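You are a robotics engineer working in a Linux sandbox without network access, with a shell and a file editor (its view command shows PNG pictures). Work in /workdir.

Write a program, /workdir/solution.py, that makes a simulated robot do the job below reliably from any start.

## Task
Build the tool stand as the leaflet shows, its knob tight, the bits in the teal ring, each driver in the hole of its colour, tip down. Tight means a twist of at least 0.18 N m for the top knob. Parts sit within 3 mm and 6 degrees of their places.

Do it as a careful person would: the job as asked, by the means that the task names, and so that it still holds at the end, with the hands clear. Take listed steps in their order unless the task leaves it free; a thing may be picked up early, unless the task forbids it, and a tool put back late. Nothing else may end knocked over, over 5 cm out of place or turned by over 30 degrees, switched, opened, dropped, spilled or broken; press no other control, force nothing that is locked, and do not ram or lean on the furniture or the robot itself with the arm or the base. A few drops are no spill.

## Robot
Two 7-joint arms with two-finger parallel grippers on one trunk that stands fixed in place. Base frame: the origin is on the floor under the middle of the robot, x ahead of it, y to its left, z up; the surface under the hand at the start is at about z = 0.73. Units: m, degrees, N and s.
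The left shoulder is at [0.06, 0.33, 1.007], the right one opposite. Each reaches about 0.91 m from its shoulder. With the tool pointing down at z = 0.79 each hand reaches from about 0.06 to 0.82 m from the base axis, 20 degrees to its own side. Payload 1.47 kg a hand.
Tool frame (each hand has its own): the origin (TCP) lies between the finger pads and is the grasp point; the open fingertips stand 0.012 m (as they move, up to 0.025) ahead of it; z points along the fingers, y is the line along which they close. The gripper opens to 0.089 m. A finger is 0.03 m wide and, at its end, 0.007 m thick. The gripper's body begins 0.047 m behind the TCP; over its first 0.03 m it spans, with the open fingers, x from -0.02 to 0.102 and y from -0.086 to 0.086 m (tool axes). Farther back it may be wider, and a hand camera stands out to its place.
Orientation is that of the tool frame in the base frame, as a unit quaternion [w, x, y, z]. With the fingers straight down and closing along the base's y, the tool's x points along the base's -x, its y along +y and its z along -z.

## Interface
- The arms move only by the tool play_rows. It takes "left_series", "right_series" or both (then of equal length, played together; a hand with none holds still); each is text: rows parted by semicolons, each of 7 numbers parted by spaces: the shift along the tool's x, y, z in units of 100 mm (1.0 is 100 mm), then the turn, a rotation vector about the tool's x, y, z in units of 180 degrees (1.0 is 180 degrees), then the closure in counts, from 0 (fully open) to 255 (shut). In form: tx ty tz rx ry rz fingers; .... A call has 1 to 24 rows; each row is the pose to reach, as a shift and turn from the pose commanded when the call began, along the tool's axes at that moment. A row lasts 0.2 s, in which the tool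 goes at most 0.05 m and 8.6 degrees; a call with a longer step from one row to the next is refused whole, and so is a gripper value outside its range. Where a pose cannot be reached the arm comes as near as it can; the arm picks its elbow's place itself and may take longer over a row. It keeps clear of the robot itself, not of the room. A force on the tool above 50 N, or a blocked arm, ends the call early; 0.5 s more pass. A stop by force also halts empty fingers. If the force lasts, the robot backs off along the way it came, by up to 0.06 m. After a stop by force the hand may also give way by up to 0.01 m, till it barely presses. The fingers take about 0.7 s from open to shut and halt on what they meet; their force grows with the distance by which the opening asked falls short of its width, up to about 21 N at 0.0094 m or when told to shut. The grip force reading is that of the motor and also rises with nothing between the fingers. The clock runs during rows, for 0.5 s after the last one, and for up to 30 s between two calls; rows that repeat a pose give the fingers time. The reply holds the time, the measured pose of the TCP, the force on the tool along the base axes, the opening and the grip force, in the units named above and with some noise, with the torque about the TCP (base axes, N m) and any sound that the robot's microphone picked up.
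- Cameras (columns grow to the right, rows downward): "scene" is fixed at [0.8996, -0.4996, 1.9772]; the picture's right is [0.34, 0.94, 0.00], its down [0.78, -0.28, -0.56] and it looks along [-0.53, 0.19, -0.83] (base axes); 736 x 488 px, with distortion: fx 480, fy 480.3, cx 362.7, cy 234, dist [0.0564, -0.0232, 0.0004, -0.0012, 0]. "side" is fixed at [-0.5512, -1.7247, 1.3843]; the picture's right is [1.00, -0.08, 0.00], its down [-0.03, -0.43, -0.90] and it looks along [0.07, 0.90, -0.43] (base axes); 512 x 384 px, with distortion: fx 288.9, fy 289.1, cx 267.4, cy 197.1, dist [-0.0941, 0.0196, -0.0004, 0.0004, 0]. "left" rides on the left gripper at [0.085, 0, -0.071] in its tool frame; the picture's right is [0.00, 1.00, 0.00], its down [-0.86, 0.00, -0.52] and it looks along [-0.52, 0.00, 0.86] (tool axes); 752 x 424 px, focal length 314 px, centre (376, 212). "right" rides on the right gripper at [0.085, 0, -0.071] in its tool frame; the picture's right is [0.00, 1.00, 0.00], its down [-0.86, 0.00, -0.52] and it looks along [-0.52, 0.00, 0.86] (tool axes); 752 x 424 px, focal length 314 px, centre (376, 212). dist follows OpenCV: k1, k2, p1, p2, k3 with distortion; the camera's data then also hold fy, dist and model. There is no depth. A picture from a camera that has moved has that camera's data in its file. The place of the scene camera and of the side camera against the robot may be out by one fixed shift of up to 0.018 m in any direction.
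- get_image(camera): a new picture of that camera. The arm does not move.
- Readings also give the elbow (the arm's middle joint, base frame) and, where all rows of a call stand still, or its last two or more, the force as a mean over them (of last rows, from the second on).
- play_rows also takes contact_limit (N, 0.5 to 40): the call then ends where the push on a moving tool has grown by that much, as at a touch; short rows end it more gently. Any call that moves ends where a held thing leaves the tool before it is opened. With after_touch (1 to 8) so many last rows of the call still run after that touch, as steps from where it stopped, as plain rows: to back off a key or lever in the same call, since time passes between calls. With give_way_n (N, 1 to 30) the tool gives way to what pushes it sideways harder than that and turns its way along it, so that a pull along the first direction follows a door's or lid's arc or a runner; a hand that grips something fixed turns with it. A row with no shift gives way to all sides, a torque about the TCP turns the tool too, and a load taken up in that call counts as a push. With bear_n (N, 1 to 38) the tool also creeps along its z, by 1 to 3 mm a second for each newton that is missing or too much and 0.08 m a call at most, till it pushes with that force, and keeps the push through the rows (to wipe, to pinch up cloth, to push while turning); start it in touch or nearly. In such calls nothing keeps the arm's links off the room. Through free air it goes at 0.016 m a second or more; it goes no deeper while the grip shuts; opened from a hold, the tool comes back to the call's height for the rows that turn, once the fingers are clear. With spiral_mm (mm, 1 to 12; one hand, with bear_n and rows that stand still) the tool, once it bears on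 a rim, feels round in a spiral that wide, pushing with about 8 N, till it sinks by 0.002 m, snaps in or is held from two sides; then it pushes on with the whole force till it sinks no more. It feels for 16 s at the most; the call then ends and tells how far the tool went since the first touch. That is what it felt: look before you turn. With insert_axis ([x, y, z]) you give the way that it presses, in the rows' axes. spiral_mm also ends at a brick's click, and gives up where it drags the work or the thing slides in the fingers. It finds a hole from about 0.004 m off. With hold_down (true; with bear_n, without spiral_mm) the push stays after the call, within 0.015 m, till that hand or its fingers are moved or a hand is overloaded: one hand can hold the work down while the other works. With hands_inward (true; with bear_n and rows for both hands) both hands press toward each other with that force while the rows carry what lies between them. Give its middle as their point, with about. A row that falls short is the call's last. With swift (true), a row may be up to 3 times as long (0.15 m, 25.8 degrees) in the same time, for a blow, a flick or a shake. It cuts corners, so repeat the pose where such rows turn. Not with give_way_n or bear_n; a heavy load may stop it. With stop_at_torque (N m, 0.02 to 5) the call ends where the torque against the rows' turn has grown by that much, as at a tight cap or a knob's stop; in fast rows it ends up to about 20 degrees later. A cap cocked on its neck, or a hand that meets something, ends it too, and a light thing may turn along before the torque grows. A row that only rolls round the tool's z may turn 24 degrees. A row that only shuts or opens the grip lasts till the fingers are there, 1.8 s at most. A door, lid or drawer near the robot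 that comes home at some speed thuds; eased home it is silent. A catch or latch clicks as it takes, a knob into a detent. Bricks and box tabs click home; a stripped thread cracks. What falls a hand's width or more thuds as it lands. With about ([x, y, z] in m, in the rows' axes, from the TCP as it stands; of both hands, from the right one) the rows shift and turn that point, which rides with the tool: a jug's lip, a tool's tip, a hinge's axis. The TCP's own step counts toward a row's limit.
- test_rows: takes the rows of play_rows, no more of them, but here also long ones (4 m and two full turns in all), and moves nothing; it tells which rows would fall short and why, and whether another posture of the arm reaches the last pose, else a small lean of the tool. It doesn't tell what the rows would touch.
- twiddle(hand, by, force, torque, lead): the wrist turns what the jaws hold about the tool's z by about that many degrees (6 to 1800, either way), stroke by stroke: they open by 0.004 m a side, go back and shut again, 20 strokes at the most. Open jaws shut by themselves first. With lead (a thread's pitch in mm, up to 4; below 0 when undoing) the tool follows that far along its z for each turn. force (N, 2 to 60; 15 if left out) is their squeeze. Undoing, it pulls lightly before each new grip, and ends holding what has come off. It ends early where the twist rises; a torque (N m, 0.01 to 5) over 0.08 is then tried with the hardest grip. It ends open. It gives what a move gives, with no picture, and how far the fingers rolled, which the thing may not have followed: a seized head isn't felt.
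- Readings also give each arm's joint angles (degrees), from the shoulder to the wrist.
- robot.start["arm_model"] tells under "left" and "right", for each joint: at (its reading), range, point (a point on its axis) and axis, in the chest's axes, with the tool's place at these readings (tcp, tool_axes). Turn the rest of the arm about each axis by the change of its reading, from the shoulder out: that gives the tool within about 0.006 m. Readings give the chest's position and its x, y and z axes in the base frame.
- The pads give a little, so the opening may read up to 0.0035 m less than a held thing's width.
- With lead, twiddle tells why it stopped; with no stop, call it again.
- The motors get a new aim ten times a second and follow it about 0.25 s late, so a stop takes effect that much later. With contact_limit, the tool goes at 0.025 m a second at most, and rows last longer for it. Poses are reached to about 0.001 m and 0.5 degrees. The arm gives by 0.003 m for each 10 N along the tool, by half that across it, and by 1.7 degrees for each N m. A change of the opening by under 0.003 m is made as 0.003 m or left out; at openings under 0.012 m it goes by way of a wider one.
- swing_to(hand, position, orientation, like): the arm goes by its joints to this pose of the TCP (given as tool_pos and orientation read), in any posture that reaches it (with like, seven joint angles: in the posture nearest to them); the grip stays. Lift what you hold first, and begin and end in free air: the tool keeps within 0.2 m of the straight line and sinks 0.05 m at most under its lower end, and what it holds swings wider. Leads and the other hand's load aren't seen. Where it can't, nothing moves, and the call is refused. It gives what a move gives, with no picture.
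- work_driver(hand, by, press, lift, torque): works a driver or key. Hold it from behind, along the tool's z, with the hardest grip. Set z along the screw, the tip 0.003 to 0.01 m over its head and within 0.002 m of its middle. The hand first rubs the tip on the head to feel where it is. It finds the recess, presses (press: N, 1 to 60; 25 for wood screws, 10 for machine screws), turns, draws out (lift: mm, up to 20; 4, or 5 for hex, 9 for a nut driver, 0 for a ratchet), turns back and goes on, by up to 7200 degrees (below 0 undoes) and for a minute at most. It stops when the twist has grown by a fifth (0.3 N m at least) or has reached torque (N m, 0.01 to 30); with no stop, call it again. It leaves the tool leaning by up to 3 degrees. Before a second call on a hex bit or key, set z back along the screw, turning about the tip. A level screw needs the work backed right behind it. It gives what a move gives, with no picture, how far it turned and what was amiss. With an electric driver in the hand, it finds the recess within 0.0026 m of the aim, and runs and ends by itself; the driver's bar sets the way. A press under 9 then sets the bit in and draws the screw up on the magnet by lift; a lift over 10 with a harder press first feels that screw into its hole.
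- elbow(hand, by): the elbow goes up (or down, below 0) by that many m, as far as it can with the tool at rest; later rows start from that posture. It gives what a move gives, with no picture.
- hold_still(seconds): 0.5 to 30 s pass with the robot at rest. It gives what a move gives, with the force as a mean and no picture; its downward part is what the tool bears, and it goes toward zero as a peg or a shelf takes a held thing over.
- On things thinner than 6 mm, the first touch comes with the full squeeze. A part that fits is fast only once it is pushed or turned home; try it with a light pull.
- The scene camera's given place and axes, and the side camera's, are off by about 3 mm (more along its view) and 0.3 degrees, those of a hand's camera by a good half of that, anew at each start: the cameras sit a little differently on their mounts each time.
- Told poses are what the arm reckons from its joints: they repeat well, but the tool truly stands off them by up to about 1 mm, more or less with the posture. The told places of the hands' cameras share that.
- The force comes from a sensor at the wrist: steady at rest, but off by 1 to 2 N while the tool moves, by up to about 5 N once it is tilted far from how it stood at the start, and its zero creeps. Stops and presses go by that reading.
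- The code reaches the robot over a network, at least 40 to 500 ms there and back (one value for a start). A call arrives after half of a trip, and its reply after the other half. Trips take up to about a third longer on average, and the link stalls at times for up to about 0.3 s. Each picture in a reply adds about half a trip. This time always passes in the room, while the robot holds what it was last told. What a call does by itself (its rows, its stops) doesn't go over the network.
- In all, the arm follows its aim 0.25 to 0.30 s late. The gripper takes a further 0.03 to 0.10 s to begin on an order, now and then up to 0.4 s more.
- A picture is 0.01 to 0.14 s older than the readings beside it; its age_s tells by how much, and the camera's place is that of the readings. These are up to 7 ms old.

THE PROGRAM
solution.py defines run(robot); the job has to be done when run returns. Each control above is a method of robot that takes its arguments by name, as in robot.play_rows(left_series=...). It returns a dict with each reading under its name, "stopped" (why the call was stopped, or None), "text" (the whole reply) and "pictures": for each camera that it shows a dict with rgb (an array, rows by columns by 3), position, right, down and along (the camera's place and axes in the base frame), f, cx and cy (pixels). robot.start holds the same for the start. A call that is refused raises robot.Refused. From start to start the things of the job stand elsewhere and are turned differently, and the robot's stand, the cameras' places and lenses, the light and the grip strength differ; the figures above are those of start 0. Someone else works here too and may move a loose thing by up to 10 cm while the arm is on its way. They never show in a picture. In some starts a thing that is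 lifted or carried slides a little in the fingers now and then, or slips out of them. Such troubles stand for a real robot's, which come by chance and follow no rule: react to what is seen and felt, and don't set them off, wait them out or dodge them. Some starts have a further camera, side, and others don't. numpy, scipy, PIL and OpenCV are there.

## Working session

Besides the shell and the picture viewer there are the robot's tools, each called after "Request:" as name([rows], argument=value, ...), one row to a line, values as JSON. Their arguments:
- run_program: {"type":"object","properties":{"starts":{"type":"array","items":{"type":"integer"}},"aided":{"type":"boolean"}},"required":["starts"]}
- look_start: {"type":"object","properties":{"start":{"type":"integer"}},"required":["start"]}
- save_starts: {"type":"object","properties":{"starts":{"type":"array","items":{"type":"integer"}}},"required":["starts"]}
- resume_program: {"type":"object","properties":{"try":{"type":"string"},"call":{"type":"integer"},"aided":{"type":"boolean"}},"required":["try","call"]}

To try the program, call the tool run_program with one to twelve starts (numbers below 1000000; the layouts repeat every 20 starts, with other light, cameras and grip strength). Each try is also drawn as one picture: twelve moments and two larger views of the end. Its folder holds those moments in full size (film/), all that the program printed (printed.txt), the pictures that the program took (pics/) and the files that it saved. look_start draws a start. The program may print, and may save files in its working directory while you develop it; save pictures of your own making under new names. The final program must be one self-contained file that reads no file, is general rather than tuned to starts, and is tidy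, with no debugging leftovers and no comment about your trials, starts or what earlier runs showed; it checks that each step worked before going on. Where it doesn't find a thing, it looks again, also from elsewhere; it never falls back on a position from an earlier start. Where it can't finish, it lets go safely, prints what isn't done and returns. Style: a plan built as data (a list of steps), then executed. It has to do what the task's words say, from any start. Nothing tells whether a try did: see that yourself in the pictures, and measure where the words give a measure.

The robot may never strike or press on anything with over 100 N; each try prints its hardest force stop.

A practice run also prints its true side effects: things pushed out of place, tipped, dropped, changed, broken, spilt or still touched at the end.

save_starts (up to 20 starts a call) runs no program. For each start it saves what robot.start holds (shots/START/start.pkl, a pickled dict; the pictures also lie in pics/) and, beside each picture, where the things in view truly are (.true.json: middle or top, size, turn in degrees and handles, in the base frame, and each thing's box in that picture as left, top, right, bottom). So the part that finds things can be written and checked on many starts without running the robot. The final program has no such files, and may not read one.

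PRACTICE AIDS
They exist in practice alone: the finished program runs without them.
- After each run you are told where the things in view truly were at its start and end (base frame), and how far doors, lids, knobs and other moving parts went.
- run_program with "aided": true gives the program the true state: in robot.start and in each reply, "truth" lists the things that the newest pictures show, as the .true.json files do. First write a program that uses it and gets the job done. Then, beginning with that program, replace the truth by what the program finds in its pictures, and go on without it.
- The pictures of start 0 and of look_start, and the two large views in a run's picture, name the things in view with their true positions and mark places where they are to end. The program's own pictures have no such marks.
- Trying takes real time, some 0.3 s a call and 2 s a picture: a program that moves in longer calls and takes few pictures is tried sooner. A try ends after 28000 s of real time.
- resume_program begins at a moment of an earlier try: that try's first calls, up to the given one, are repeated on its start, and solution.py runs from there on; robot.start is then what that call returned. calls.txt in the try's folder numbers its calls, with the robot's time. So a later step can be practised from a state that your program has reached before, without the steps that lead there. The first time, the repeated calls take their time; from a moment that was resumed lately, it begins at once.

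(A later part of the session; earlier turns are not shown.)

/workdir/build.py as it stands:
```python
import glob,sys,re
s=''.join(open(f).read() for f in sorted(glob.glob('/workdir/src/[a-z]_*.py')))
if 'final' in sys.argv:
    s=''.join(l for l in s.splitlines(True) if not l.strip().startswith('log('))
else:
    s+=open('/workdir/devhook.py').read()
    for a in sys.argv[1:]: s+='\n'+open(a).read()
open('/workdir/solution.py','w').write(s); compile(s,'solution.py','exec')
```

```bash
cd /workdir && cat src/g_skills.py
```

```text
# ---------------------------------------------------------------- choosing how to hold a part

STEEPEST = 62


@dataclass(frozen=True)
class Seat:
    """Where a part belongs: a place (mm) on a host, how far above it the part begins to go in, and how near is home."""
    host: str
    place: tuple
    depth: float
    slack: float = 2.5

    def pose(self, bench):
        return bench.parts[self.host].pose @ shift(*np.array(self.place) * MM)


def hold_of(kind, grip, about):
    """The part's pose in the tool's frame; a round part is taken to be turned as suits the tool."""
    return inverse(grip.grasp(about * kind.keyed))


def ways_to_seat(bench, arm, kind, grip, hold, seat, relief):
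    """The costs and turns at which a part so held can go into its seat, the best first."""
    hand, ways = grip.hand(grip.release), []
    for about in ([0] if kind.keyed else range(0, 360, 10)) if slant_of(hold) < kind.slant else []:
        tool = seat.pose(bench) @ turn(Z, about) @ inverse(hold)
        cost = arm.strain(tool) + arm.strain(raised(tool, seat.depth * MM + 0.02))
        if cost < np.inf:
            ways.append((cost + relief.crowding(carry(tool, hand)), about))
    return sorted(way for way in ways if way[0] < np.inf)


def choose_turn(bench, arm, kind, grip, hold, seat, relief, lead=()):
    """The best of the ways to seat a part that the arm can follow after these leading poses, or None."""
    start, wound = (lead[-1], arm.winding(lead[-1])) if lead else (arm.pose, arm.wound)
    points, tried = np.r_[grip.hand(grip.release), carry(hold, kind.shape.points)], []
    for _, about in ways_to_seat(bench, arm, kind, grip, hold, seat, relief):
        if len(tried) < 6 and all(abs(wrapped(about - other)) > 25 for other in tried):
            tried.append(about)
            tool = seat.pose(bench) @ turn(Z, about) @ inverse(hold)
            over = raised(tool, seat.depth * MM + 0.012)
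            if arm.can_follow([*lead, *route(arm, start, over, wound, relief, points), *between(over, tool)]):
                return about
    return None


def ways_to_receive(kind, grip, hold):
    """The costs, grips and turns with which a second hand can take a part so held; only odd grips leave it room."""
    ways, turned = [], heading_of(inverse(hold))
    for taking, about in itertools.product(kind.grips if grip in kind.odd_grips else [], (turned, turned + 180)):
        hand = taking.hand(taking.gape)
        room = min(distance_from_hand(opening, carry(hold @ taking.grasp(about) @ shift(z=-back), hand))
                   for opening in (grip.width * MM, grip.release) for back in (0, 0.02))
        if room > 2 * MM:
            ways.append((taking.cost + 4 * MM / room, taking, about))
    return ways


def lean_to_lay(kind, grip, hold):
    """The first of a part's leans at which it can be put on a table when so held, or None."""
    for lean in kind.leans:
        tool = turn(Y, lean) @ inverse(hold)
        lowest = carry(turn(Y, lean), kind.shape.points)[:, 2].min()
        if slant_of(tool) <= STEEPEST and carry(tool, grip.hand(grip.release))[:, 2].min() > lowest - 0.5 * MM:
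            return lean
    return None


@lru_cache(None)
def detour(kind, grip):
    """The cost of getting from this grip to a better one, by way of the other hand or the table."""
    hold = hold_of(kind, grip, 0)
    if ways_to_receive(kind, grip, hold):
        return 22
    lean = lean_to_lay(kind, grip, hold)
    return np.inf if lean is None else 34 + 4 * kind.leans.index(lean) * (not kind.is_rod)


def way_in(part, grip, tool, relief):
    """From which shift the open fingers can slide on to the part, if possible from above; or None."""
    hand = carry(tool, hand_points(grip.gape))
    up = unit(Z - tool[:3, 1] * tool[2, 1])
    directions = [carry(turn(tool[:3, 1], side * degrees), up) for degrees in range(0, 76, 15) for side in (-1, 1)][1:]
    clear = min(part.points[:, 2].max() - hand[:, 2].min(), 0.025) + 5 * MM
    return relief.way_out(hand, [way for way in directions if way @ tool[:3, 2] < -0.3], clear)


def ways_to_pick(bench, part, seat, relief):
    """The costs, arms, grips and turns with which a part can be picked up, and whether it can then be seated at once."""
    kind, options, onward = part.kind, [], {}
    for grip, about in itertools.product([*kind.grips, *kind.odd_grips], range(0, 360, 10)):
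        tool = part.pose @ grip.grasp(about)
        if slant_of(tool) > STEEPEST or abs(tool[2, 1]) > 0.5:
            continue
        strains = {arm: arm.strain(tool) + arm.strain(raised(tool, 0.06)) + 0.5 * bench.resting(arm) for arm in bench.arms}
        room = relief.crowding(carry(tool, grip.hand(grip.gape))) if min(strains.values()) < np.inf else np.inf
        for arm, strain in strains.items():
            cost = strain + room + grip.cost + 10 * abs(tool[2, 1]) + slant_of(tool) / 30
            if cost < np.inf:
                key = arm, grip, about * kind.keyed
                if key not in onward:
                    onward[key] = ways_to_seat(bench, arm, kind, grip, hold_of(kind, grip, about), seat, relief)
                options += [(cost + seating, arm, grip, about, True) for seating, _ in onward[key][:1]]
                options.append((cost + detour(kind, grip), arm, grip, about, False))
    return sorted((option for option in options if option[0] < np.inf), key=lambda option: option[0])


def choose_pick(bench, part, seat):
    """The arm, grip, turn and way in with which a part is best picked up on its way to its seat."""
    kind, relief, tried = part.kind, bench.relief(part), []
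    for cost, arm, grip, about, direct in ways_to_pick(bench, part, seat, relief):
        if len(tried) > 30 or any((direct, arm, grip.tilt) == other[:3] and abs(wrapped(about - other[3])) < 25 for other in tried):
            continue
        tool = part.pose @ grip.grasp(about)
        way = way_in(part, grip, tool, relief)
        log("option", round(cost, 1), direct, arm.side, about, grip, None if way is None else way / MM)
        if way is not None:
            tried.append((direct, arm, grip.tilt, about))
            bench.make_way(arm)
            lead = bench.way_to(arm, shift(*way) @ tool, grip.gape) + [tool]
            if arm.can_follow(lead) and not (
                    direct and choose_turn(bench, arm, kind, grip, hold_of(kind, grip, about), seat, relief, lead) is None):
                return arm, grip, about, way
    part.state = "lost"
    raise Mishap(f"there is no room to grip the {part.name}")


# ---------------------------------------------------------------- taking parts and putting them down

MEETING_PLACE = (0.37, 0.0, 0.96)
LONGEST_SLIDE = 10


def lose(part, text):
    part.state = "lost"
    part.misses.append(part.middle)
    return Mishap(text)


def close_on(arm, part, grip, about):
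    """Shuts the fingers; tells whether they hold the part, and if so notes how."""
    arm.open_to(0)
    log("gripped", arm.opening, arm.force)
    if not max(0.77 * grip.width, grip.width - 4.5) < arm.opening / MM < grip.width + 2:
        return False
    hold, gripped = hold_of(part.kind, grip, about), np.array([0, 0, grip.height * MM])
    hold[:3, 3] += (carry(inverse(arm.pose) @ part.pose, gripped) - carry(hold, gripped)) * (1, 0, 1)
    part.state, arm.load, arm.grip, arm.hold = "held", part, grip, hold
    return True


def look_before_gripping(bench, arm, part):
    """Sees where a part is from just above it; a rod that has fallen is known better from the looks that found it."""
    if part.state == "racked":
        bench.track_rack(bench.look(arm))
    elif not part.kind.is_rod:
        picture = bench.look(arm)
        if not bench.track([part], [picture], RESTING, 0.55):
            raise lose(part, f"the {part.name} is not where it was")
        turned = best_turn(part.shape, part.pose, [picture], bench.bodies(part)) if part.kind.keyed else part.pose
        if np.degrees(np.linalg.norm(step_between(part.pose, turned)[3:])) > 10:
            part.pose = turned
            raise Mishap(f"the {part.name} is turned another way than it seemed")


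def twist(bench, arm, by, torque):
    """Turns the held knob on its thread; tells whether the twist has reached this torque."""
    reply = arm.read(bench.robot.twiddle(hand=arm.side, by=by, force=15, torque=torque, lead=np.copysign(KNOB_PITCH, by)))
    log("twist", reply["stopped"])
    if not arm.still_holds:
        raise Mishap("the knob slipped out of the fingers")
    return "torque asked" in (reply["stopped"] or "")


def unscrew(bench, arm):
    """Turns the knob back until it follows a light pull; one that does not is left on its thread."""
    for _ in range(6):
        arm.open_to(0)
        start = arm.pose
        if not arm.move(raised(start, 5 * MM), stride=0.5 * MM, contact_limit=4):
            return
        arm.move(start)
        twist(bench, arm, -720, 2 * KNOB_TORQUE)
    let_go(arm, "lost")
    raise Mishap("the knob does not come off")


def pick(bench, part, arm, grip, about, way):
    hover = raised(shift(*way) @ part.pose @ grip.grasp(about), (7 if part.kind.is_rod else 25) * MM)
    bench.travel(arm, hover, grip.gape)
    look_before_gripping(bench, arm, part)
    target, relief = part.pose @ grip.grasp(about), bench.relief(part)
    grazing = carry(target, hand_points(grip.gape))[:, 2].min() < part.points[:, 2].min() + 1.5 * MM
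    poses = between(arm.pose, shift(*way) @ target, stride=4 * MM)
    poses += between(poses[-1], shift(*4 * MM * unit(way)) @ target, stride=4 * MM)
    poses += between(poses[-1], raised(target, -1.2 * MM * grazing), stride=(1 if grazing else 4) * MM)
    if arm.follow(poses, contact_limit=5) and distance_between(arm.pose, target) > 2.5 * MM:
        raise lose(part, f"the fingers met something on their way to the {part.name}")
    if not close_on(arm, part, grip, about):
        wrong_end = part.kind is BIT and MM < arm.opening < grip.width * MM
        arm.open_to(grip.gape)
        if not wrong_end:
            raise lose(part, f"the fingers missed the {part.name}")
        part.pose, part.state = part.pose @ shift(z=part.kind.height * MM) @ turn(Y, 180), "loose"
        raise Mishap(f"the {part.name} lies the other way round")
    part.misses.clear()
    if part.kind is KNOB and np.linalg.norm(part.middle[:2] - bench.post[:2]) < 8 * MM:
        unscrew(bench, arm)
    if part.kind.is_rod and lean_of(part.pose) < 25:
        lift = max(0.02, relief.shortfall(carry(part.pose, [(0, 0, 0)])) + 8 * MM) * part.pose[:3, 2]
    else:
        bench.back_out(arm)
        lift = 0.02 * Z
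    arm.move(shift(*lift) @ arm.pose, stride=0.01)
    check_hold(bench, arm)


def check_hold(bench, arm, picture=None):
    """Makes sure that the part is still held, and sees how far it has slid; a rod hardly shows between the pads."""
    part = arm.load
    if not arm.still_holds:
        raise Mishap(f"the {part.name} slipped out of the fingers")
    if not part.kind.is_rod:
        picture, doubt = picture or bench.look(arm), (3, 1, 3, 2, 3, 2) if part.kind.keyed else (3, 0.2, 3, 0.3, 3, 0.01)
        found = fit_about(picture.tool @ shift(z=0.015), [Body(part.shape, picture.tool @ arm.hold)], [picture], doubt)
        if found.support > 0.5:
            arm.hold = inverse(picture.tool) @ found.pose @ picture.tool @ arm.hold


def meet(bench, giver):
    """Holds the part out where the other hand can take it; returns that hand's grip and turn, or None."""
    taker, options = bench.other(giver), []
    for cost, grip, about in ways_to_receive(giver.load.kind, giver.grip, giver.hold):
        taken = giver.hold @ grip.grasp(about)
        for heading, tilt in itertools.product(range(0, 360, 15), range(-90, 91, 15)):
            given = tool_at(MEETING_PLACE, heading, tilt)
            tools = (giver, given), (taker, given @ taken), (taker, given @ taken @ shift(z=-0.1))
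            awkward = sum(arm.strain(tool) + (slant_of(tool) / 45) ** 2 + 4 * arm.sense * tool[1, 2] for arm, tool in tools)
            options.append((cost + awkward, given, given @ taken, grip, about))
    for cost, given, taken, grip, about in sorted(options, key=lambda option: option[0])[:20]:
        log("meeting", round(cost, 1), given[:3, 2], taken[:3, 2], about, grip)
        bench.make_way(giver)
        if cost < np.inf and giver.can_follow(bench.way_to(giver, given)):
            bench.fly(giver, given)
            if taker.can_follow(bench.way_to(taker, taken @ shift(z=-0.1)) + between(taken @ shift(z=-0.1), taken)):
                return grip, about
    return None


def hand_over(bench, giver, grip, about):
    """The other hand takes the part by its top, so that it can be put in upright."""
    part, taker = giver.load, bench.other(giver)
    check_hold(bench, giver)
    part.pose = giver.pose @ giver.hold
    target = part.pose @ grip.grasp(about)
    bench.fly(taker, target @ shift(z=-0.1), grip.gape)
    taker.move(target @ shift(z=-0.035))
    met = taker.move(target, stride=3 * MM, contact_limit=6) and distance_between(taker.pose, target) > 3 * MM
    if met or not close_on(taker, part, grip, about):
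        taker.open_to(grip.gape)
        taker.move(taker.pose @ shift(z=-0.1))
        return put_down(bench, giver)
    giver.load = None
    giver.open_to(giver.grip.release)
    giver.move(giver.pose @ shift(z=-0.015), stride=5 * MM)
    giver.move(giver.pose @ shift(z=-0.08))
    check_hold(bench, taker)


def let_go(arm, state):
    part = arm.load
    part.pose, part.state, arm.load = arm.pose @ arm.hold, state, None
    arm.open_to(arm.grip.release)
    arm.move(raised(arm.pose, 0.045), stride=0.01)


def put_down(bench, arm):
    """Sets the held part on the open mat, a keyed part turned as on the post."""
    check_hold(bench, arm)
    part, kind, relief = arm.load, arm.load.kind, bench.relief()
    lean, rim = lean_to_lay(kind, arm.grip, arm.hold), max(kind.radius, kind.height / 2) * MM + 0.025
    places = grid(bench.post, *((low + rim, high - rim) for low, high in MAT), 0.02)
    worth = np.minimum(relief.room(places), rim + 0.07) - 0.1 * np.linalg.norm(places - arm.shoulder - 0.3 * X, axis=1)
    points, options = arm.outline(arm.grip.release), []
    for place, heading in itertools.product(places[np.argsort(-worth)[:6]], range(0, 360, 15) if lean is not None else []):
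        pose = shift(*place) @ turn(Z, heading) @ turn(Y, lean) @ shift(z=-kind.height / 2 * MM)
        tool = pose @ inverse(arm.hold)
        tool = raised(tool, TABLE + MM - carry(tool, points)[:, 2].min())
        askew = abs(wrapped(heading - yaw_of(bench.base.pose))) * kind.keyed
        options.append((arm.strain(tool) + relief.crowding(carry(tool, points)) + askew / 15, tool))
    bench.make_way(arm)
    for cost, tool in sorted(options, key=lambda option: option[0])[:12]:
        if cost < np.inf and arm.can_follow(bench.way_to(arm, tool)):
            bench.fly(arm, raised(tool, 0.015))
            arm.move(raised(tool, -4 * MM), stride=1.5 * MM, contact_limit=4)
            return let_go(arm, "lost")
    raise Mishap(f"there is no room to put the {part.name} down")


def take(bench, part, seat):
    """Gets the part into a hand that can seat it; returns that arm and the turn at which it does."""
    for _ in range(8):
        arm = next((arm for arm in bench.arms if arm.load is part), None)
        if arm is None:
            if part.state == "lost":
                find_again(bench, part)
            arm, *choice = choose_pick(bench, part, seat)
            if seat.host == "base":
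                bench.measure_stand(arm)
            pick(bench, part, arm, *choice)
        bench.make_way(arm)
        about = choose_turn(bench, arm, part.kind, arm.grip, arm.hold, seat, bench.relief())
        if about is not None:
            return arm, about
        meeting = meet(bench, arm)
        hand_over(bench, arm, *meeting) if meeting else put_down(bench, arm)
    raise Mishap(f"no grip on the {part.name} suits its seat")


# ---------------------------------------------------------------- putting parts in place

def bring(bench, part, seat):
    """Carries the part to just above its seat and looks at both; returns the arm and the part's pose once it is home."""
    arm, about = take(bench, part, seat)
    on_seat = turn(Z, about) @ inverse(arm.hold)
    bench.travel(arm, raised(seat.pose(bench) @ on_seat, seat.depth * MM + 0.012))
    picture = bench.look(arm)
    check_hold(bench, arm, picture)
    if seat.host == "rack":
        bench.track_rack(picture)
    elif not part.kind.keyed:
        if not bench.track_stand([picture]):
            bench.measure_stand(bench.other(arm))
            bench.travel(arm, raised(seat.pose(bench) @ on_seat, seat.depth * MM + 0.012))
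        elif part.kind.is_rod:
            bench.track([bench.parts[seat.host]], [picture], (0.5, 0.5, 0.3, 0.05, 0.05, 1))
    return arm, seat.pose(bench) @ turn(Z, about)


def gap_over(arm, home):
    return (arm.pose @ arm.hold - home)[2, 3] / MM


def lower(arm, home, depth):
    """Lowers the held part until it bears; returns how far (mm) it stays above its seat, below 0 if it met nothing."""
    seated = home @ inverse(arm.hold)
    poses = between(arm.pose, raised(seated, (depth + 3) * MM), stride=3 * MM)
    poses += between(poses[-1], raised(seated, 3 * MM), stride=(1.5 if depth < 20 else 3) * MM)
    poses += between(poses[-1], raised(seated, -7 * MM), stride=1 * MM)
    stop = arm.follow(poses, contact_limit=5)
    log("lower", bool(stop), (arm.pose[:3, 3] - seated[:3, 3]) / MM, arm.force, arm.torque)
    return gap_over(arm, home)


def lower_on(arm, home):
    """A bump on the way stops a part that is free to go on, so it is lowered again as long as it sinks."""
    gap, before = gap_over(arm, home), np.inf
    while 1.5 < gap < before - 0.7 and arm.still_holds:
        arm.move(raised(arm.pose, -(gap + 7) * MM), stride=(1 if gap < 10 else 2) * MM, contact_limit=6)
        gap, before = gap_over(arm, home), gap
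        log("lower on", (arm.pose @ arm.hold - home)[:3, 3] / MM, arm.force, arm.torque)
    return gap


def feel_round(arm, width):
    """Feels round for the opening with the held part."""
    arm.follow([arm.pose] * 2, bear_n=8, spiral_mm=width, insert_axis=(-arm.pose[2, :3]).tolist())
    log("spiral", arm.force, arm.torque)


def withdraw(bench, arm, home, seat, text):
    """Lifts a part off a seat that it did not go into. It is put down so that it is taken anew; a driver goes by the rack."""
    part = arm.load
    arm.move(raised(arm.pose, max(seat.depth - gap_over(arm, home) + 8, 5) * MM), stride=5 * MM)
    if part.kind is not DRIVER or seat.host == "rack":
        put_down(bench, arm)
    return Mishap(f"the {part.name} {text}")


def insert(bench, part, seat, state):
    """A part that bears too early may have slid in the fingers; with a rod, that shows only once it is let go."""
    arm, home = bring(bench, part, seat)
    lower(arm, home, seat.depth)
    if lower_on(arm, home) > seat.slack:
        check_hold(bench, arm)
    if gap_over(arm, home) > seat.slack:
        feel_round(arm, 2 if part.kind is DRIVER else 3.5)
    gap = lower_on(arm, home)
    if not arm.still_holds:
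        raise Mishap(f"the {part.name} slipped out of the fingers")
    if not -5.5 < gap < (LONGEST_SLIDE if part.kind.is_rod else seat.slack):
        raise withdraw(bench, arm, home, seat, "did not go home")
    let_go(arm, state)
    part.pose = seat.pose(bench)
    return arm


def check_placed(bench, arm, part, seat):
    """Sees that a part of the stand sits on the post, if need be from elsewhere."""
    others = bench.views_of(bench.post, 0.175, bench.nearest_arms(bench.post))
    for picture in itertools.chain([bench.look(arm)], others):
        bench.track_stand([picture])
        seen = bench.track([part], [picture], (1, 1, 2, 0.1, 0.1, 2 if part.kind.keyed else 0.01), 0.45)
        if seen and distance_between(part.pose, seat.pose(bench)) < 3 * MM:
            part.pose = part.pose if part.kind.keyed else seat.pose(bench)
            return
        part.pose = seat.pose(bench)
    raise lose(part, f"the {part.name} is not seen in its place")
```

```bash
cd /workdir && cat src/h_plan.py; cat devhook.py; cat v/inject.py
```

```text
# ---------------------------------------------------------------- the steps

def survey(bench, step):
    if bench.base.pose is None or bench.rack.pose is None:
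        find_fixtures(bench)
    find_leaflet(bench)
    find_loose(bench)


def is_in_place(bench, part, seat):
    """Finds the part if it is lost; it may have fallen into its seat."""
    if part.state == "lost":
        find_again(bench, part)
        if distance_between(part.pose, seat.pose(bench)) < 2.5 * MM and lean_of(part.pose) < 5:
            part.pose, part.state = seat.pose(bench), "placed"
    return part.state == "placed"


def stack(bench, step):
    part = bench.parts[step.part]
    if not is_in_place(bench, part, step.seat):
        check_placed(bench, insert(bench, part, step.seat, "placed"), part, step.seat)


def screw_on(bench, step):
    """The knob meets its thread some way above its seat, and is tight only if it has run all the way down."""
    part, seat = bench.parts[step.part], step.seat
    arm, home = bring(bench, part, seat)
    if lower(arm, home, seat.depth) > KNOB_THREAD + 1.3:
        feel_round(arm, 3)
    check_hold(bench, arm)
    if abs(gap_over(arm, home) - KNOB_THREAD) > 3:
        raise withdraw(bench, arm, home, seat, "did not meet its thread")
    tight = any(gap_over(arm, home) > -4 and twist(bench, arm, 900, KNOB_TORQUE) for _ in range(6))
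    if not tight or gap_over(arm, home) > seat.slack:
        unscrew(bench, arm)
        raise withdraw(bench, arm, home, seat, "did not come tight on its seat")
    let_go(arm, "placed")
    part.pose = seat.pose(bench)
    bench.track_stand([bench.look(arm)])


def read_hole_colours(bench, step):
    disc = bench.parts["colour disc"]
    rings = [carry(disc.pose, np.c_[polar(8.1, np.arange(0, 360, 15)) + hole, np.full(24, 6)] * MM) for hole in DRIVER_HOLES]
    place = disc.pose[:3, 3]
    bench.hole_colours = bench.read_colours([lambda picture, ring=ring: ring for ring in rings],
                                            bench.views_of(place, 0.12, bench.nearest_arms(place)))


def handle_spots(driver, picture):
    """Points of a driver's handle that face the camera."""
    axis = carry(driver.pose, np.outer(np.arange(66, 108, 2), Z) * MM)
    return axis + 4.6 * MM * unit((picture.eye - axis) * (1, 1, 0))


def read_driver_colours(bench, step):
    drivers = [part for part in bench.parts.values() if part.kind is DRIVER]

    def pictures():
        place = np.mean([driver.pose[:3, 3] for driver in drivers], 0) + 0.08 * Z
        for picture in bench.views_of(place - 0.05 * X, 0.12, bench.nearest_arms(place), (15, 50, 100)):
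            bench.track_rack(picture)
            yield picture

    for driver, name in zip(drivers, bench.read_colours([partial(handle_spots, driver) for driver in drivers], pictures())):
        driver.colour = name


def note_bench(bench, step):
    record_bench(bench, step.part)


def fit_bit(bench, step):
    part = bench.parts[step.part]
    if not is_in_place(bench, part, step.seat):
        insert(bench, part, step.seat, "placed")


def fit_driver(bench, step):
    """A driver is put in the stand only straight from the rack, which sets it true in the fingers."""
    part = next(part for part in bench.parts.values() if part.colour == bench.hole_colours[step.part])
    if not is_in_place(bench, part, step.seat):
        if part.state != "racked":
            insert(bench, part, Seat("rack", tuple(part.slot[:3, 3] / MM), 48, 20), "racked")
        insert(bench, part, step.seat, "placed")


def inspect(bench, step):
    rods = [part for part in bench.in_state("placed") if part.kind.is_rod]
    tops = np.array([carry(rod.pose, (0, 0, 0.7 * rod.kind.height * MM)) + 5 * MM * way for rod in rods for way in (X, -X, Y, -Y)])
    pictures = list(bench.visit(bench.choose_views(tops, [tops.mean(0)], 4, bench.airspace(), bench.bodies())).values())
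    bench.track_stand(pictures)
    log("INSPECT", [picture.number for picture in pictures])
    for rod in rods:
        found = best_rod([Outlines(picture, rod.kind, bench.bodies(rod)) for picture in pictures], in_hole(rod.kind, rod.pose), [])
        log("   ", rod.name, round(found.support, 2), round(lean_of(found.pose)))


# ---------------------------------------------------------------- the plan

TRIES, ROUNDS = 6, 3


@dataclass(frozen=True, eq=False)
class Step:
    """The steps that follow can go on without one that may wait."""
    text: str
    action: callable
    part: object = None
    seat: Seat = None
    may_wait: bool = False


def on_post(height):
    return Seat("base", (0, 0, BASE_TOP + height), STUD_TOP - BASE_TOP - height)


PLAN = [
    Step("find the parts", survey),
    Step("put the well disc on the post", stack, "well disc", on_post(0)),
    Step("put the spacer tube on the post", stack, "spacer tube", on_post(28)),
    Step("put the colour disc on the post", stack, "colour disc", on_post(58)),
    Step("read the colours of the holes", read_hole_colours),
    Step("put the teal ring on the post", stack, "teal ring", on_post(80)),
    Step("screw the knob tight", screw_on, "knob", Seat("teal ring", (0, 0, 22), 8)),
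    Step("read the colours of the drivers", read_driver_colours),
    Step("note how the bench looks before the bits", note_bench, BIT),
    *[Step(f"put bit {6 - k} in the teal ring", fit_bit, f"bit {6 - k}",
           Seat("teal ring", (*BIT_HOLES[hole], BIT_SEAT), 6, 3.2), may_wait=True)
      for k, hole in enumerate((1, 0, 2, 5, 3, 4))],
    Step("note how the bench looks before the drivers", note_bench, DRIVER),
    *[Step(f"put the matching driver in hole {hole + 1}", fit_driver, hole,
           Seat("colour disc", (*DRIVER_HOLES[hole], DRIVER_SEAT), 60), may_wait=True)
      for hole in (1, 2, 0, 3, 7, 4, 6, 5)],
    Step("see that all bits and drivers stand in their holes", inspect, may_wait=True),
]


def recover(bench):
    """Notes what has left a hand, and takes empty hands up from the work."""
    for arm in bench.arms:
        if arm.load is not None and not arm.still_holds:
            part, arm.load = arm.load, None
            part.pose, part.state = arm.pose @ arm.hold, "lost"
        if arm.load is None and not bench.resting(arm):
            bench.back_out(arm)
            arm.move(raised(arm.pose, 0.04), stride=0.01)


def free_hands(bench):
    """Puts down what is still held; where no room is found for it, it is set on whatever is below."""
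    for arm in bench.arms:
        try:
            if arm.load is not None:
                put_down(bench, arm)
        except Mishap:
            arm.move(raised(arm.pose, TABLE - arm.pose[2, 3]), stride=4 * MM, contact_limit=4)
            let_go(arm, "lost")


def attempt(bench, step):
    log("==", step.text)
    log(dump(bench))
    for _ in range(TRIES):
        try:
            step.action(bench, step)
            return True
        except (Mishap, bench.robot.Refused) as mishap:
            print(f"{step.text}: {mishap}")
            recover(bench)
    free_hands(bench)
    return False


def run(robot):
    bench, undone = Bench(robot), list(PLAN)
    for _ in range(ROUNDS):
        for step in list(undone):
            if attempt(bench, step):
                undone.remove(step)
            elif not step.may_wait:
                break
    for arm in bench.arms:
        bench.rest(arm)
    for step in undone:
        print("not done:", step.text)


# ================= development hook
import os as _os, pickle as _pk, time as _time, traceback as _tb
SC = np.array([1e3] * 3 + [57.3] * 3)
np.set_printoptions(suppress=True, precision=2, linewidth=200)
_f = open("log.txt", "w")
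def log(*a):
    if a != (None,): _print(*a, file=_f, flush=True)
_NAMES = {"teal ring": "bit ring", "knob": "top knob"}
class _Rec:
    def __init__(s, r):
        s.r, s.start, s.Refused, s.n, s.last, s.move = r, r.start, r.Refused, globals().get("OFFSET", 0), r.start, globals().get("OFFSET", 0)
        if "left" not in r.start.get("pictures", {}):
            s.start = dict(r.start, pictures={c: r.get_image(camera=c)["pictures"][c] for c in ("left", "right")}); s.n += 2
    def __getattr__(s, name):
        def call(**kw):
            s.n += 1
            try: rep = getattr(s.r, name)(**kw)
            except s.Refused as e:
                log(f"   #{s.n} REFUSED {name} {str(e)[:200]}"); raise
            if name == "get_image":
                c = kw["camera"]
                p = dict(rep["pictures"][c]); p["rgb"] = cv2.imencode(".png", p["rgb"])[1]
                a = _B[0].arms[c == "right"]
                _pk.dump({"pic": p, "opening": s.last.get(c + "_opening"), "mount": a.mount, "side": c,
                          "truth": rep.get("truth"), "world": {b.name: (b.pose, b.state) for b in _B[0].parts.values()},
                          "colours": {b.name: b.colour for b in _B[0].parts.values()}, "hold": a.hold, "load": a.load and a.load.name}, open(f"p{s.n:03d}.pkl", "wb"))
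                extra = ""
                for q in _B[0].parts.values():
                    if q.state == "lost" and q.slot is None and q.pose is not None:
                        extra += "".join(f" TRUE {t['centre']} tilt {t['tilt']}" for t in rep.get("truth") or [] if _NAMES.get(q.name, q.name) == t["name"])
                if a.load is not None and rep.get("truth"):
                    T = a.pose @ a.hold; mid = carry(T, (0, 0, a.load.kind.height / 2 * MM))
                    word = _NAMES.get(a.load.name, {"bit": "spare bit", "dri": "driver"}.get(a.load.name[:3], a.load.name))
                    ts = [t for t in rep["truth"] if word in t["name"]]
                    if ts:
                        t = min(ts, key=lambda t: np.linalg.norm(t["centre"] - mid)); d = (t["centre"] - mid) @ a.pose[:3, :3] / MM
                        extra = f"TRUE-held(tool) {d.round(1)} tilt {t['tilt']} mine {lean_of(T):.0f} dyaw {wrapped(t['yaw'] + 90 - yaw_of(T)):.0f}"
                for q in _B[0].in_state("lost", "loose"):
                    if q.kind.stout and rep.get("truth"):
                        known = [b.middle for b in _B[0].bodies(q)]
                        for t in rep["truth"]:
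                            if ("spare" if q.kind is BIT else "driver") in t["name"] and min(np.linalg.norm(k - t["centre"]) for k in known) > 0.006:
                                extra += f" TRUE {t['centre']} tilt {t['tilt']}"
                log(f"   #{s.n} pic {c}", extra)
            elif name != "test_rows":
                s.last, s.move = rep, s.n
                h = kw.get("hand") or ("left" if "left_series" in kw else "right")
                extra = [l for l in rep["text"].split("\n") if not l.startswith(("time", "left_", "right_", "chest", "stopped")) and "joints allow" not in l]
                rows = kw.get(h + "_series", "").count(";") + 1
                stop = (rep["stopped"] or "").replace("the force on the tool changed by as much as was asked", "CONTACT").split("; the commanded")[0]
                log(f"   #{s.n} t{rep['time']:.0f} {name[:4]}{rows} {h[0]} {rep[h+'_tool_pos']} o{rep[h+'_opening']} F{rep[h+'_wrist_force']} J{[round(j) for j in rep[h+'_joint angles']]}", stop, *extra)
            else:
                if "fall short" in rep["text"]: log(f"   #{s.n} test", rep["text"][:200])
            return rep
        return call
_B = []
def dump(bench):
    d = {"arms": [({k: v for k, v in vars(a).items() if k in ("mount", "closure", "bias", "hold")}, a.load and a.load.name, a.grip and vars(a.grip)) for a in bench.arms],
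         "more": {b.name: {k: v for k, v in vars(b).items() if k not in ("shape", "kind")} for b in bench.parts.values()},
         "holes": bench.hole_colours, "leaflet": bench.leaflet.pose, "dir": _os.getcwd(),
         "record": bench.record and ([(a.side, p) for a, p in bench.record.views], {k: (p.source, p.number) for k, p in bench.record.pictures.items()}, {q.name: p for q, p in bench.record.poses.items()})}
    _pk.dump(d, open(f"s{bench.robot.move:03d}.pkl", "wb")); log(f"   state s{bench.robot.move:03d}")
def restore(bench, f):
    d = _pk.load(open("/workdir/runs/" + f, "rb"))
    for n, v in d["more"].items():
        vars(getattr(bench, n) if n in ("base", "rack") else bench.parts[n]).update(v)
    for a, (v, load, seen) in zip(bench.arms, d["arms"]):
        vars(a).update(v); a.load = load and bench.parts[load]; a.grip = seen and Grip(**seen)
        a.read(bench.robot.start)
    bench.hole_colours = d["holes"]; bench.leaflet.pose = d.get("leaflet")
    if bench.post is not None: bench.ground = ground_round(bench.post, bench.leaflet.pose if bench.leaflet.pose is not None else shift(*bench.post + 0.125 * X))
    if d.get("record"):
        v, pics, poses = d["record"]; P = {}
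        for k, (src, n) in pics.items():
            src = src or f.split("/")[0]
            e = _pk.load(open(f"/workdir/runs/{src}/p{n:03d}.pkl", "rb"))
            P[k] = Picture(dict(e["pic"], rgb=cv2.imdecode(e["pic"]["rgb"], 1)), e["mount"], e["opening"]); P[k].source, P[k].number = src, n
        bench.record = Record([(bench.arms[a == "right"], p) for a, p in v], P, {bench.parts[n]: p for n, p in poses.items()})
_look = Arm.look
def _look2(s):
    p = _look(s); p.number, p.source = s.robot.n, None
    return p
Arm.look = _look2
_init = Bench.__init__
def _init2(s, r):
    _init(s, r); _B.append(s)
    if globals().get("STATE"): restore(s, STATE)
Bench.__init__ = _init2
_run = run
_print = print
def print(*a, **k):
    _print(*a, **k); log("PRINT", *a)
def run(robot):
    t = _time.time(); c = _time.process_time()
    try:
        _run(_Rec(robot))
    except Exception:
        log(_tb.format_exc()); _print(_tb.format_exc()[-600:])
    log("real", round(_time.time() - t), "cpu", round(_time.process_time() - c))
# fault injection: each listed part is let fall once on its first carry
_rng=np.random.default_rng(globals().get('SEED',1)); _done=set(); _fly=Bench.fly
def _fly2(s, arm, end, opening=None):
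    p=arm.load
    if p is None or p.name in _done or not any(p.name.startswith(w) for w in DROPS) or _rng.uniform()>globals().get('RATE',1):
        if p is not None: _done.add(p.name)
        return _fly(s, arm, end, opening)
    _done.add(p.name)
    poses=s.way_to(arm,end); k=min(21,int(len(poses)*_rng.uniform(*globals().get('SPAN',(0.1,0.8)))))
    rows=arm.rows(poses[:k+2]); key=list(rows)[0]; c=int(255*(1-(arm.grip.width+14)/88.8))
    rr=[r if i<k else r.rsplit(' ',1)[0]+f' {c}' for i,r in enumerate(rows[key].split(';'))]
    arm.read(s.robot.play_rows(**{key:';'.join(rr)})); arm.open_to(0)
    log("DROP",p.name,((poses[k]@arm.hold)[:3,3]-s.post)/MM)
    raise Mishap("dropped on purpose")
Bench.fly=_fly2
_att=attempt
def attempt(bench, step):
    if not _att(bench, step):
        _print("FAILED", step.text)
        for a in bench.arms:
            if a.load: a.load=None; a.open_to(0.05)
        for q in bench.in_state("lost","held"): q.state="gone"
    return True
```

```bash
cd /workdir && cat v/bits.py v/tr1.py v/ds.py v/cover.py; cat dev.py | head -60; cat sm.sh lg.sh; ls runs | tail -40 | tr '\n' ' '
```

```text
ZONES = [(-4.5, -1.5), (-1, 1), (1.5, 8.5), (9, 16.5), (17, 19), (19.5, 26.5), (27, 29), (29.5, 32.5)]
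PITCH = np.array([0.7, 0.36])
class BitFinder:
    def __init__(self, picture, others):
        self.picture = picture
        plain = [body for body in others if not body.kind.is_rod]
        depth = picture.depth_of(plain)
        known = np.uint8(picture.depth_of(others + picture.blockers) < depth)
        for body in plain:
            for x, y, z, radius in body.shape.marks:
                rim = carry(body.pose, np.c_[polar(radius, np.arange(0, 360, 30)) + (x, y), np.full(12, z)])
                if picture.shows(rim[:1] + 0.5*MM*Z, plain).any():
                    cv2.fillConvexPoly(known, np.int32(picture.project(rim).round()), 1)
        depth = np.float32(depth * (cv2.dilate(known, np.ones((3, 3))) == 0))
        self.layers = np.dstack([np.log(picture.rgb + 20), depth])

    def patch(self, axis, middles):
        picture, centre = self.picture, middles.mean(0)
        across = np.cross(axis, unit(centre - picture.eye))
        weight, across = np.linalg.norm(across), unit(across)
        sights, normal = middles - picture.eye, np.cross(axis, across)
        places = picture.eye + sights * ((centre - picture.eye) @ normal / (sights @ normal))[:, None] - centre
        places = places @ np.c_[axis, across] / (PITCH * MM)
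        reach = np.minimum(np.abs(places).max(0) + (31, 19), 90).astype(int)
        lengths, widths = (np.arange(-count, count + 1) * step * MM for count, step in zip(reach, PITCH))
        points = centre + lengths[:, None, None] * axis + widths[:, None] * across
        pixels = picture.project(points)
        patch = picture.sample(self.layers, pixels)
        ahead = (points - picture.eye) @ picture.camera[:3, 2]
        clear = np.float32(picture.inside(pixels) & (ahead < patch[..., 3] + 3 * MM))
        return patch[..., :3], clear, places + reach, weight

def cues(tones, clear):
    def aside(layer, mm):
        return np.roll(layer, round(mm / PITCH[1]), 1)
    def soft(value, half):
        return value / (value + half)
    def size(v): return np.sqrt(np.sum(v*v,-1))
    smooth = cv2.blur(tones, (1, 3))
    flanks = [aside(cv2.blur(smooth, (2, 1)), side * 3.6) for side in (-1, 1)]
    low, high = np.minimum(*flanks), np.maximum(*flanks)
    def apart(mm):
        tone = aside(smooth, mm)
        return size(tone - np.clip(tone, low, high))
    core = np.max([apart(mm) for mm in (-0.7, 0, 0.7)], 0)
    rims = [apart(mm) for mm in (-1.8, 1.8)]
    along, across = np.gradient(tones, axis=(0, 1))
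    across = cv2.blur(across, (1, 5))
    edge = soft(size(across), 0.015)
    def pair(mm): return (aside(edge, mm) + aside(edge, -mm)) / 2
    def both(mm): return np.minimum(aside(edge, mm), aside(edge, -mm))
    step = soft(cv2.blur(size(along), (7, 1)), 0.02)
    wide = soft(np.minimum(aside(size(along),3.6),aside(size(along),-3.6)), 0.02)
    rim=(rims[0]+rims[1])/2
    F=[np.ones_like(clear), soft(core, 0.06), soft(rim, 0.04), rim/(core+rim+0.02), pair(1.1), pair(2.2), both(2.2), pair(3.6), step, wide, both(1.1)]
    return np.dstack(F) * clear[..., None]
NAMES='one core rim ratio e1 e2 b2 e3 step wide b1'.split()
def zone_kernels():
    h = 14 + PITCH[0] * np.arange(-27, 28)
    K = np.array([(h >= a - .01) & (h <= b + .01) for a, b in ZONES], np.float32)
    return K / K.sum(1, keepdims=True)
ZK = zone_kernels()
def merit_map(C, W):
    k = np.float32(ZK.T @ W)
    return sum(cv2.filter2D(np.ascontiguousarray(C[..., j]), -1, k[:, j:j + 1], borderType=cv2.BORDER_CONSTANT) for j in range(C.shape[2]))
def feat_at(C, i, j):
    P = np.pad(C[:, j], ((27, 27), (0, 0)))
    return ZK @ P[i:i + 55]
exec(open('/workdir/v/ds.py').read()); exec(open('/workdir/v/bits.py').read())
# cache patches: true axis, flipped, and a set of wrong axes
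rng=np.random.default_rng(0); D=[]
for c in samples():
    t=c['truth']
    if not t: continue
    b,part=world(c); p=np.array(t['centre']); a=taxis(t)
    if np.linalg.norm(carry(c['guess'],(0,0,.014))-p)>0.025: continue
    oth=b.bodies(part)
    for k,pic in enumerate(closes(c)):
        f=BitFinder(pic,oth); box=p+np.array([[x,y,z] for x in(-1,1) for y in(-1,1) for z in (0,)])*0.012
        pts=np.r_[[p],box]
        axes=[a,-a]+([Z] if a[2]<.7 else [])+[np.r_[polar(1,y),0] for y in rng.uniform(0,360,6)]
        axes=axes[:2]+[x for x in axes[2:] if np.linalg.norm(np.cross(unit(np.cross(x,p-pic.eye)),unit(np.cross(a,p-pic.eye))))>.3]
        P=[f.patch(x,pts) for x in axes]
        D.append((c['id'],k,t['tilt'],[(np.float16(q[0]),np.uint8(q[1]),q[2][0],q[3]) for q in P]))
pickle.dump(D,open('v/patches.pkl','wb')); print(len(D))
ims=[]
for d in D[::4][:60]:
    T,cl,pl,w=d[3][0]; i,j=pl.round().astype(int); im=np.exp(np.float32(T[i-31:i+32,j-19:j+20]))-20; m=cl[i-31:i+32,j-19:j+20]
    im=np.clip(im/np.median(im)*110,0,255); im[m==0]*=(1,.6,.6)
    ims.append(cv2.resize(np.uint8(im[::-1,:,::-1]),(78,250)))
ims+=[ims[0]*0]*(60-len(ims))
cv2.imwrite('v/o.png',np.vstack([np.hstack(ims[k:k+20]) for k in (0,20,40)]))
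import sys,re; sys.path.insert(0,'/workdir')
exec(open('v/t_views.py').read().split("if __name__")[0])
exec(open('v/t_cl.py').read().split("exec(open('dev.py').read())")[1].split("if __name__")[0])
def log(*a): pass
def samples(word='bit'):
    out=[]
    for f in sorted(glob.glob('/workdir/runs/025_start*/c0*.pkl')):
        c=pickle.load(open(f,'rb'))
        if c['name'].startswith(word): c['st']=int(f[23:25]); c['run']=25; c['id']=f[23:25]+'/'+f[-7:-4]; out.append(c)
    return out
def world(c):
    e=rp(c['run'],c['close'][0],c['st'])[1]; b=Bench(R)
    for q,(p,s) in e['world'].items(): b.parts[q].pose,b.parts[q].state,b.parts[q].colour=p,s,e['colours'][q]
    part=b.parts[c['name']]; part.state,part.pose='lost',c['last']
    b.leaflet.pose=c['leaflet']; b.ground=ground_round(b.post,c['leaflet']) if c['leaflet'] is not None else TABLE
    return b,part
def taxis(t): return carry(turn(Z,t['yaw']+90)@turn(Y,t['tilt']),Z)
def closes(c): return [rp(c['run'],n,c['st'])[0] for n in c['close']]
exec(open('/workdir/v/ds.py').read())
word=sys.argv[1]; only=sys.argv[2:]
for c in samples(word):
    t=c['truth']
    if not t or (only and c['id'] not in only): continue
    b,part=world(c); kind=part.kind
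    for q in b.parts.values():
        if q.kind is kind and q is not part and q.state=='loose': q.state='gone'
    if kind is DRIVER:
        for q in b.parts.values():
            if q.kind is BIT and q.state=='loose': q.state='gone'
    t0=time.time(); relief=b.relief(part)
    come_to_rest(part,pose_along(np.array(t['centre'])-(0,0,.0004),taxis(t),kind.height/2),relief)
    seat=[s for s in PLAN if s.part==c['name']][0].seat if kind is BIT else Seat("rack",tuple(part.slot[:3,3]/MM),48,20)
    W=ways_to_pick(b,part,seat,relief); out=None; n=0
    for o in W[:400]:
        g=o[2]; tool=part.pose@g.grasp(o[3]); n+=1
        if way_in(part,g,tool,relief) is not None:
            out=f"{o[0]:.0f} {o[1].side[0]} {'direct' if o[4] else 'hand' if detour(kind,g)==22 else 'lay'} w{g.width} h{g.height:.0f} t{g.tilt} o{g.offset:.0f} d{g.depth} slant{slant_of(tool):.0f} clr{relief.clearance(carry(tool,g.hand(g.gape)))/MM:.1f} #{n}"; break
    print(c['id'],((part.middle-b.rack.pose[:3,3])/MM).round(),t['tilt'],'r%.0f'%(np.linalg.norm((part.middle-b.post)[:2])/MM),len(W),out,'%.0fs'%(time.time()-t0))
import glob, cv2, numpy as np, pickle
from mont import mont
exec(''.join(open(f).read() for f in sorted(glob.glob('src/[a-z]_*.py'))))
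def load(f): return pickle.load(open(f,'rb'))['pic']
def draw(pic,items,k=3,pad=15,gain=1.5,box=None):
    im=(255*(np.clip(pic.rgb[...,::-1],0,255)/255)**(1/gain)).astype(np.uint8)
    U=[pic.trace(pic.edges_of(s,p),p)[0] for s,p in items]; U=np.concatenate(U) if U else np.zeros((0,2))
    if box is None:
        lo=np.maximum(U.min(0)-pad,0).astype(int); hi=(U.max(0)+pad).astype(int)
    else: lo,hi=np.array(box[:2]),np.array(box[2:])
    im=cv2.resize(im[lo[1]:hi[1],lo[0]:hi[0]],None,fx=k,fy=k,interpolation=cv2.INTER_CUBIC)
    for u in U: cv2.circle(im,tuple((((u-lo+0.5)*k-0.5)*16).astype(int).tolist()),14,(0,0,255),-1,cv2.LINE_AA,4)
    return im[::-1,::-1].copy()
np.set_printoptions(suppress=True, precision=2, linewidth=200)
SC=np.array([1e3]*3+[57.3]*3)
def log(*a): print(*a)
def rp(run,n,start='*'):
    d=pickle.load(open(glob.glob(f'runs/{run:03d}_start{start}/p{n:03d}.pkl')[0],'rb'))
    pic=Picture(dict(d['pic'],rgb=cv2.imdecode(d['pic']['rgb'],1)),d['mount'],d['opening'])
    b=d['world']['base'][0]
    pic.balance((0.5,0) if b is None else b[:3,3])
    return pic,d
def full(pic,items=(),k=1,gain=1.3): return draw(pic,items,k=k,gain=gain,box=(0,0,752,424))
#!/bin/bash
# summary of a run: mishaps, finder lines, timing
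P="runs/$1*"; [ -f runs/$1/log.txt ] && P=runs/$1; for d in $P; do [ -f $d/log.txt ] || continue; echo "## $d $(grep -E '^real' $d/log.txt)"
awk '/^==/{step=$0; sub(/== /,"",step)} / pic /{ if (match($0,/TRUE \[.*/)) t=substr($0,RSTART)} /left the tool/&&/#/&&!/PRINT/{print "SLIP", step, $1,$3,$5,$6,$7, substr($0,index($0,"stopped in"),18)} /^(DROP|suspect|PRINT|spiral|twist)/{print} /^found/{print $0, t; t=""} /Error|Traceback/{print} /^INSPECT/{i=1;s="";next} i&&/^    (bit|driver)/{s=s" "$3"/"$4} END{print "INSPECT" s}' $d/log.txt | sed 's/np.float64//g; s/PRINT [^:]*:/!!/; s/  */ /g; s/; the commanded.*//; s/stopped on its way.*/slip/' | cut -c1-${W:-150}; done
#!/bin/bash
# lg.sh RUN START from to : compact log
awk -v a="$2" -v b="$3" '$0~a{p=1} p{print} p&&b!=""&&$0~b{exit}' runs/$1/log.txt | sed 's/np.float64//g; s/ F\[/ F[/; s/stopped in //; s/(right hand)//; s/(left hand)//' | cut -c1-${W:-150}
018_start11 018_start12 018_start13 018_start14 018_start7 018_start8 018_start9 019_start7 020_start0 020_start14 020_start15 020_start19 020_start7 020_start8 022_start10 023_start0 023_start1 023_start11 023_start13 023_start14 023_start16 023_start17 023_start2 023_start3 023_start4 023_start5 023_start6 024_start0 025_start27 025_start28 025_start29 025_start30 025_start31 025_start32 025_start33 025_start34 025_start35 025_start36 025_start38 025_start39 
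```

```bash
cd /workdir && python3 build.py && wc -l solution.py && df -h /workdir | tail -1 && du -sh runs
```

```text
2420 solution.py
/dev/vda        252G  6.4G   75G   8% /
4.7G	runs
```

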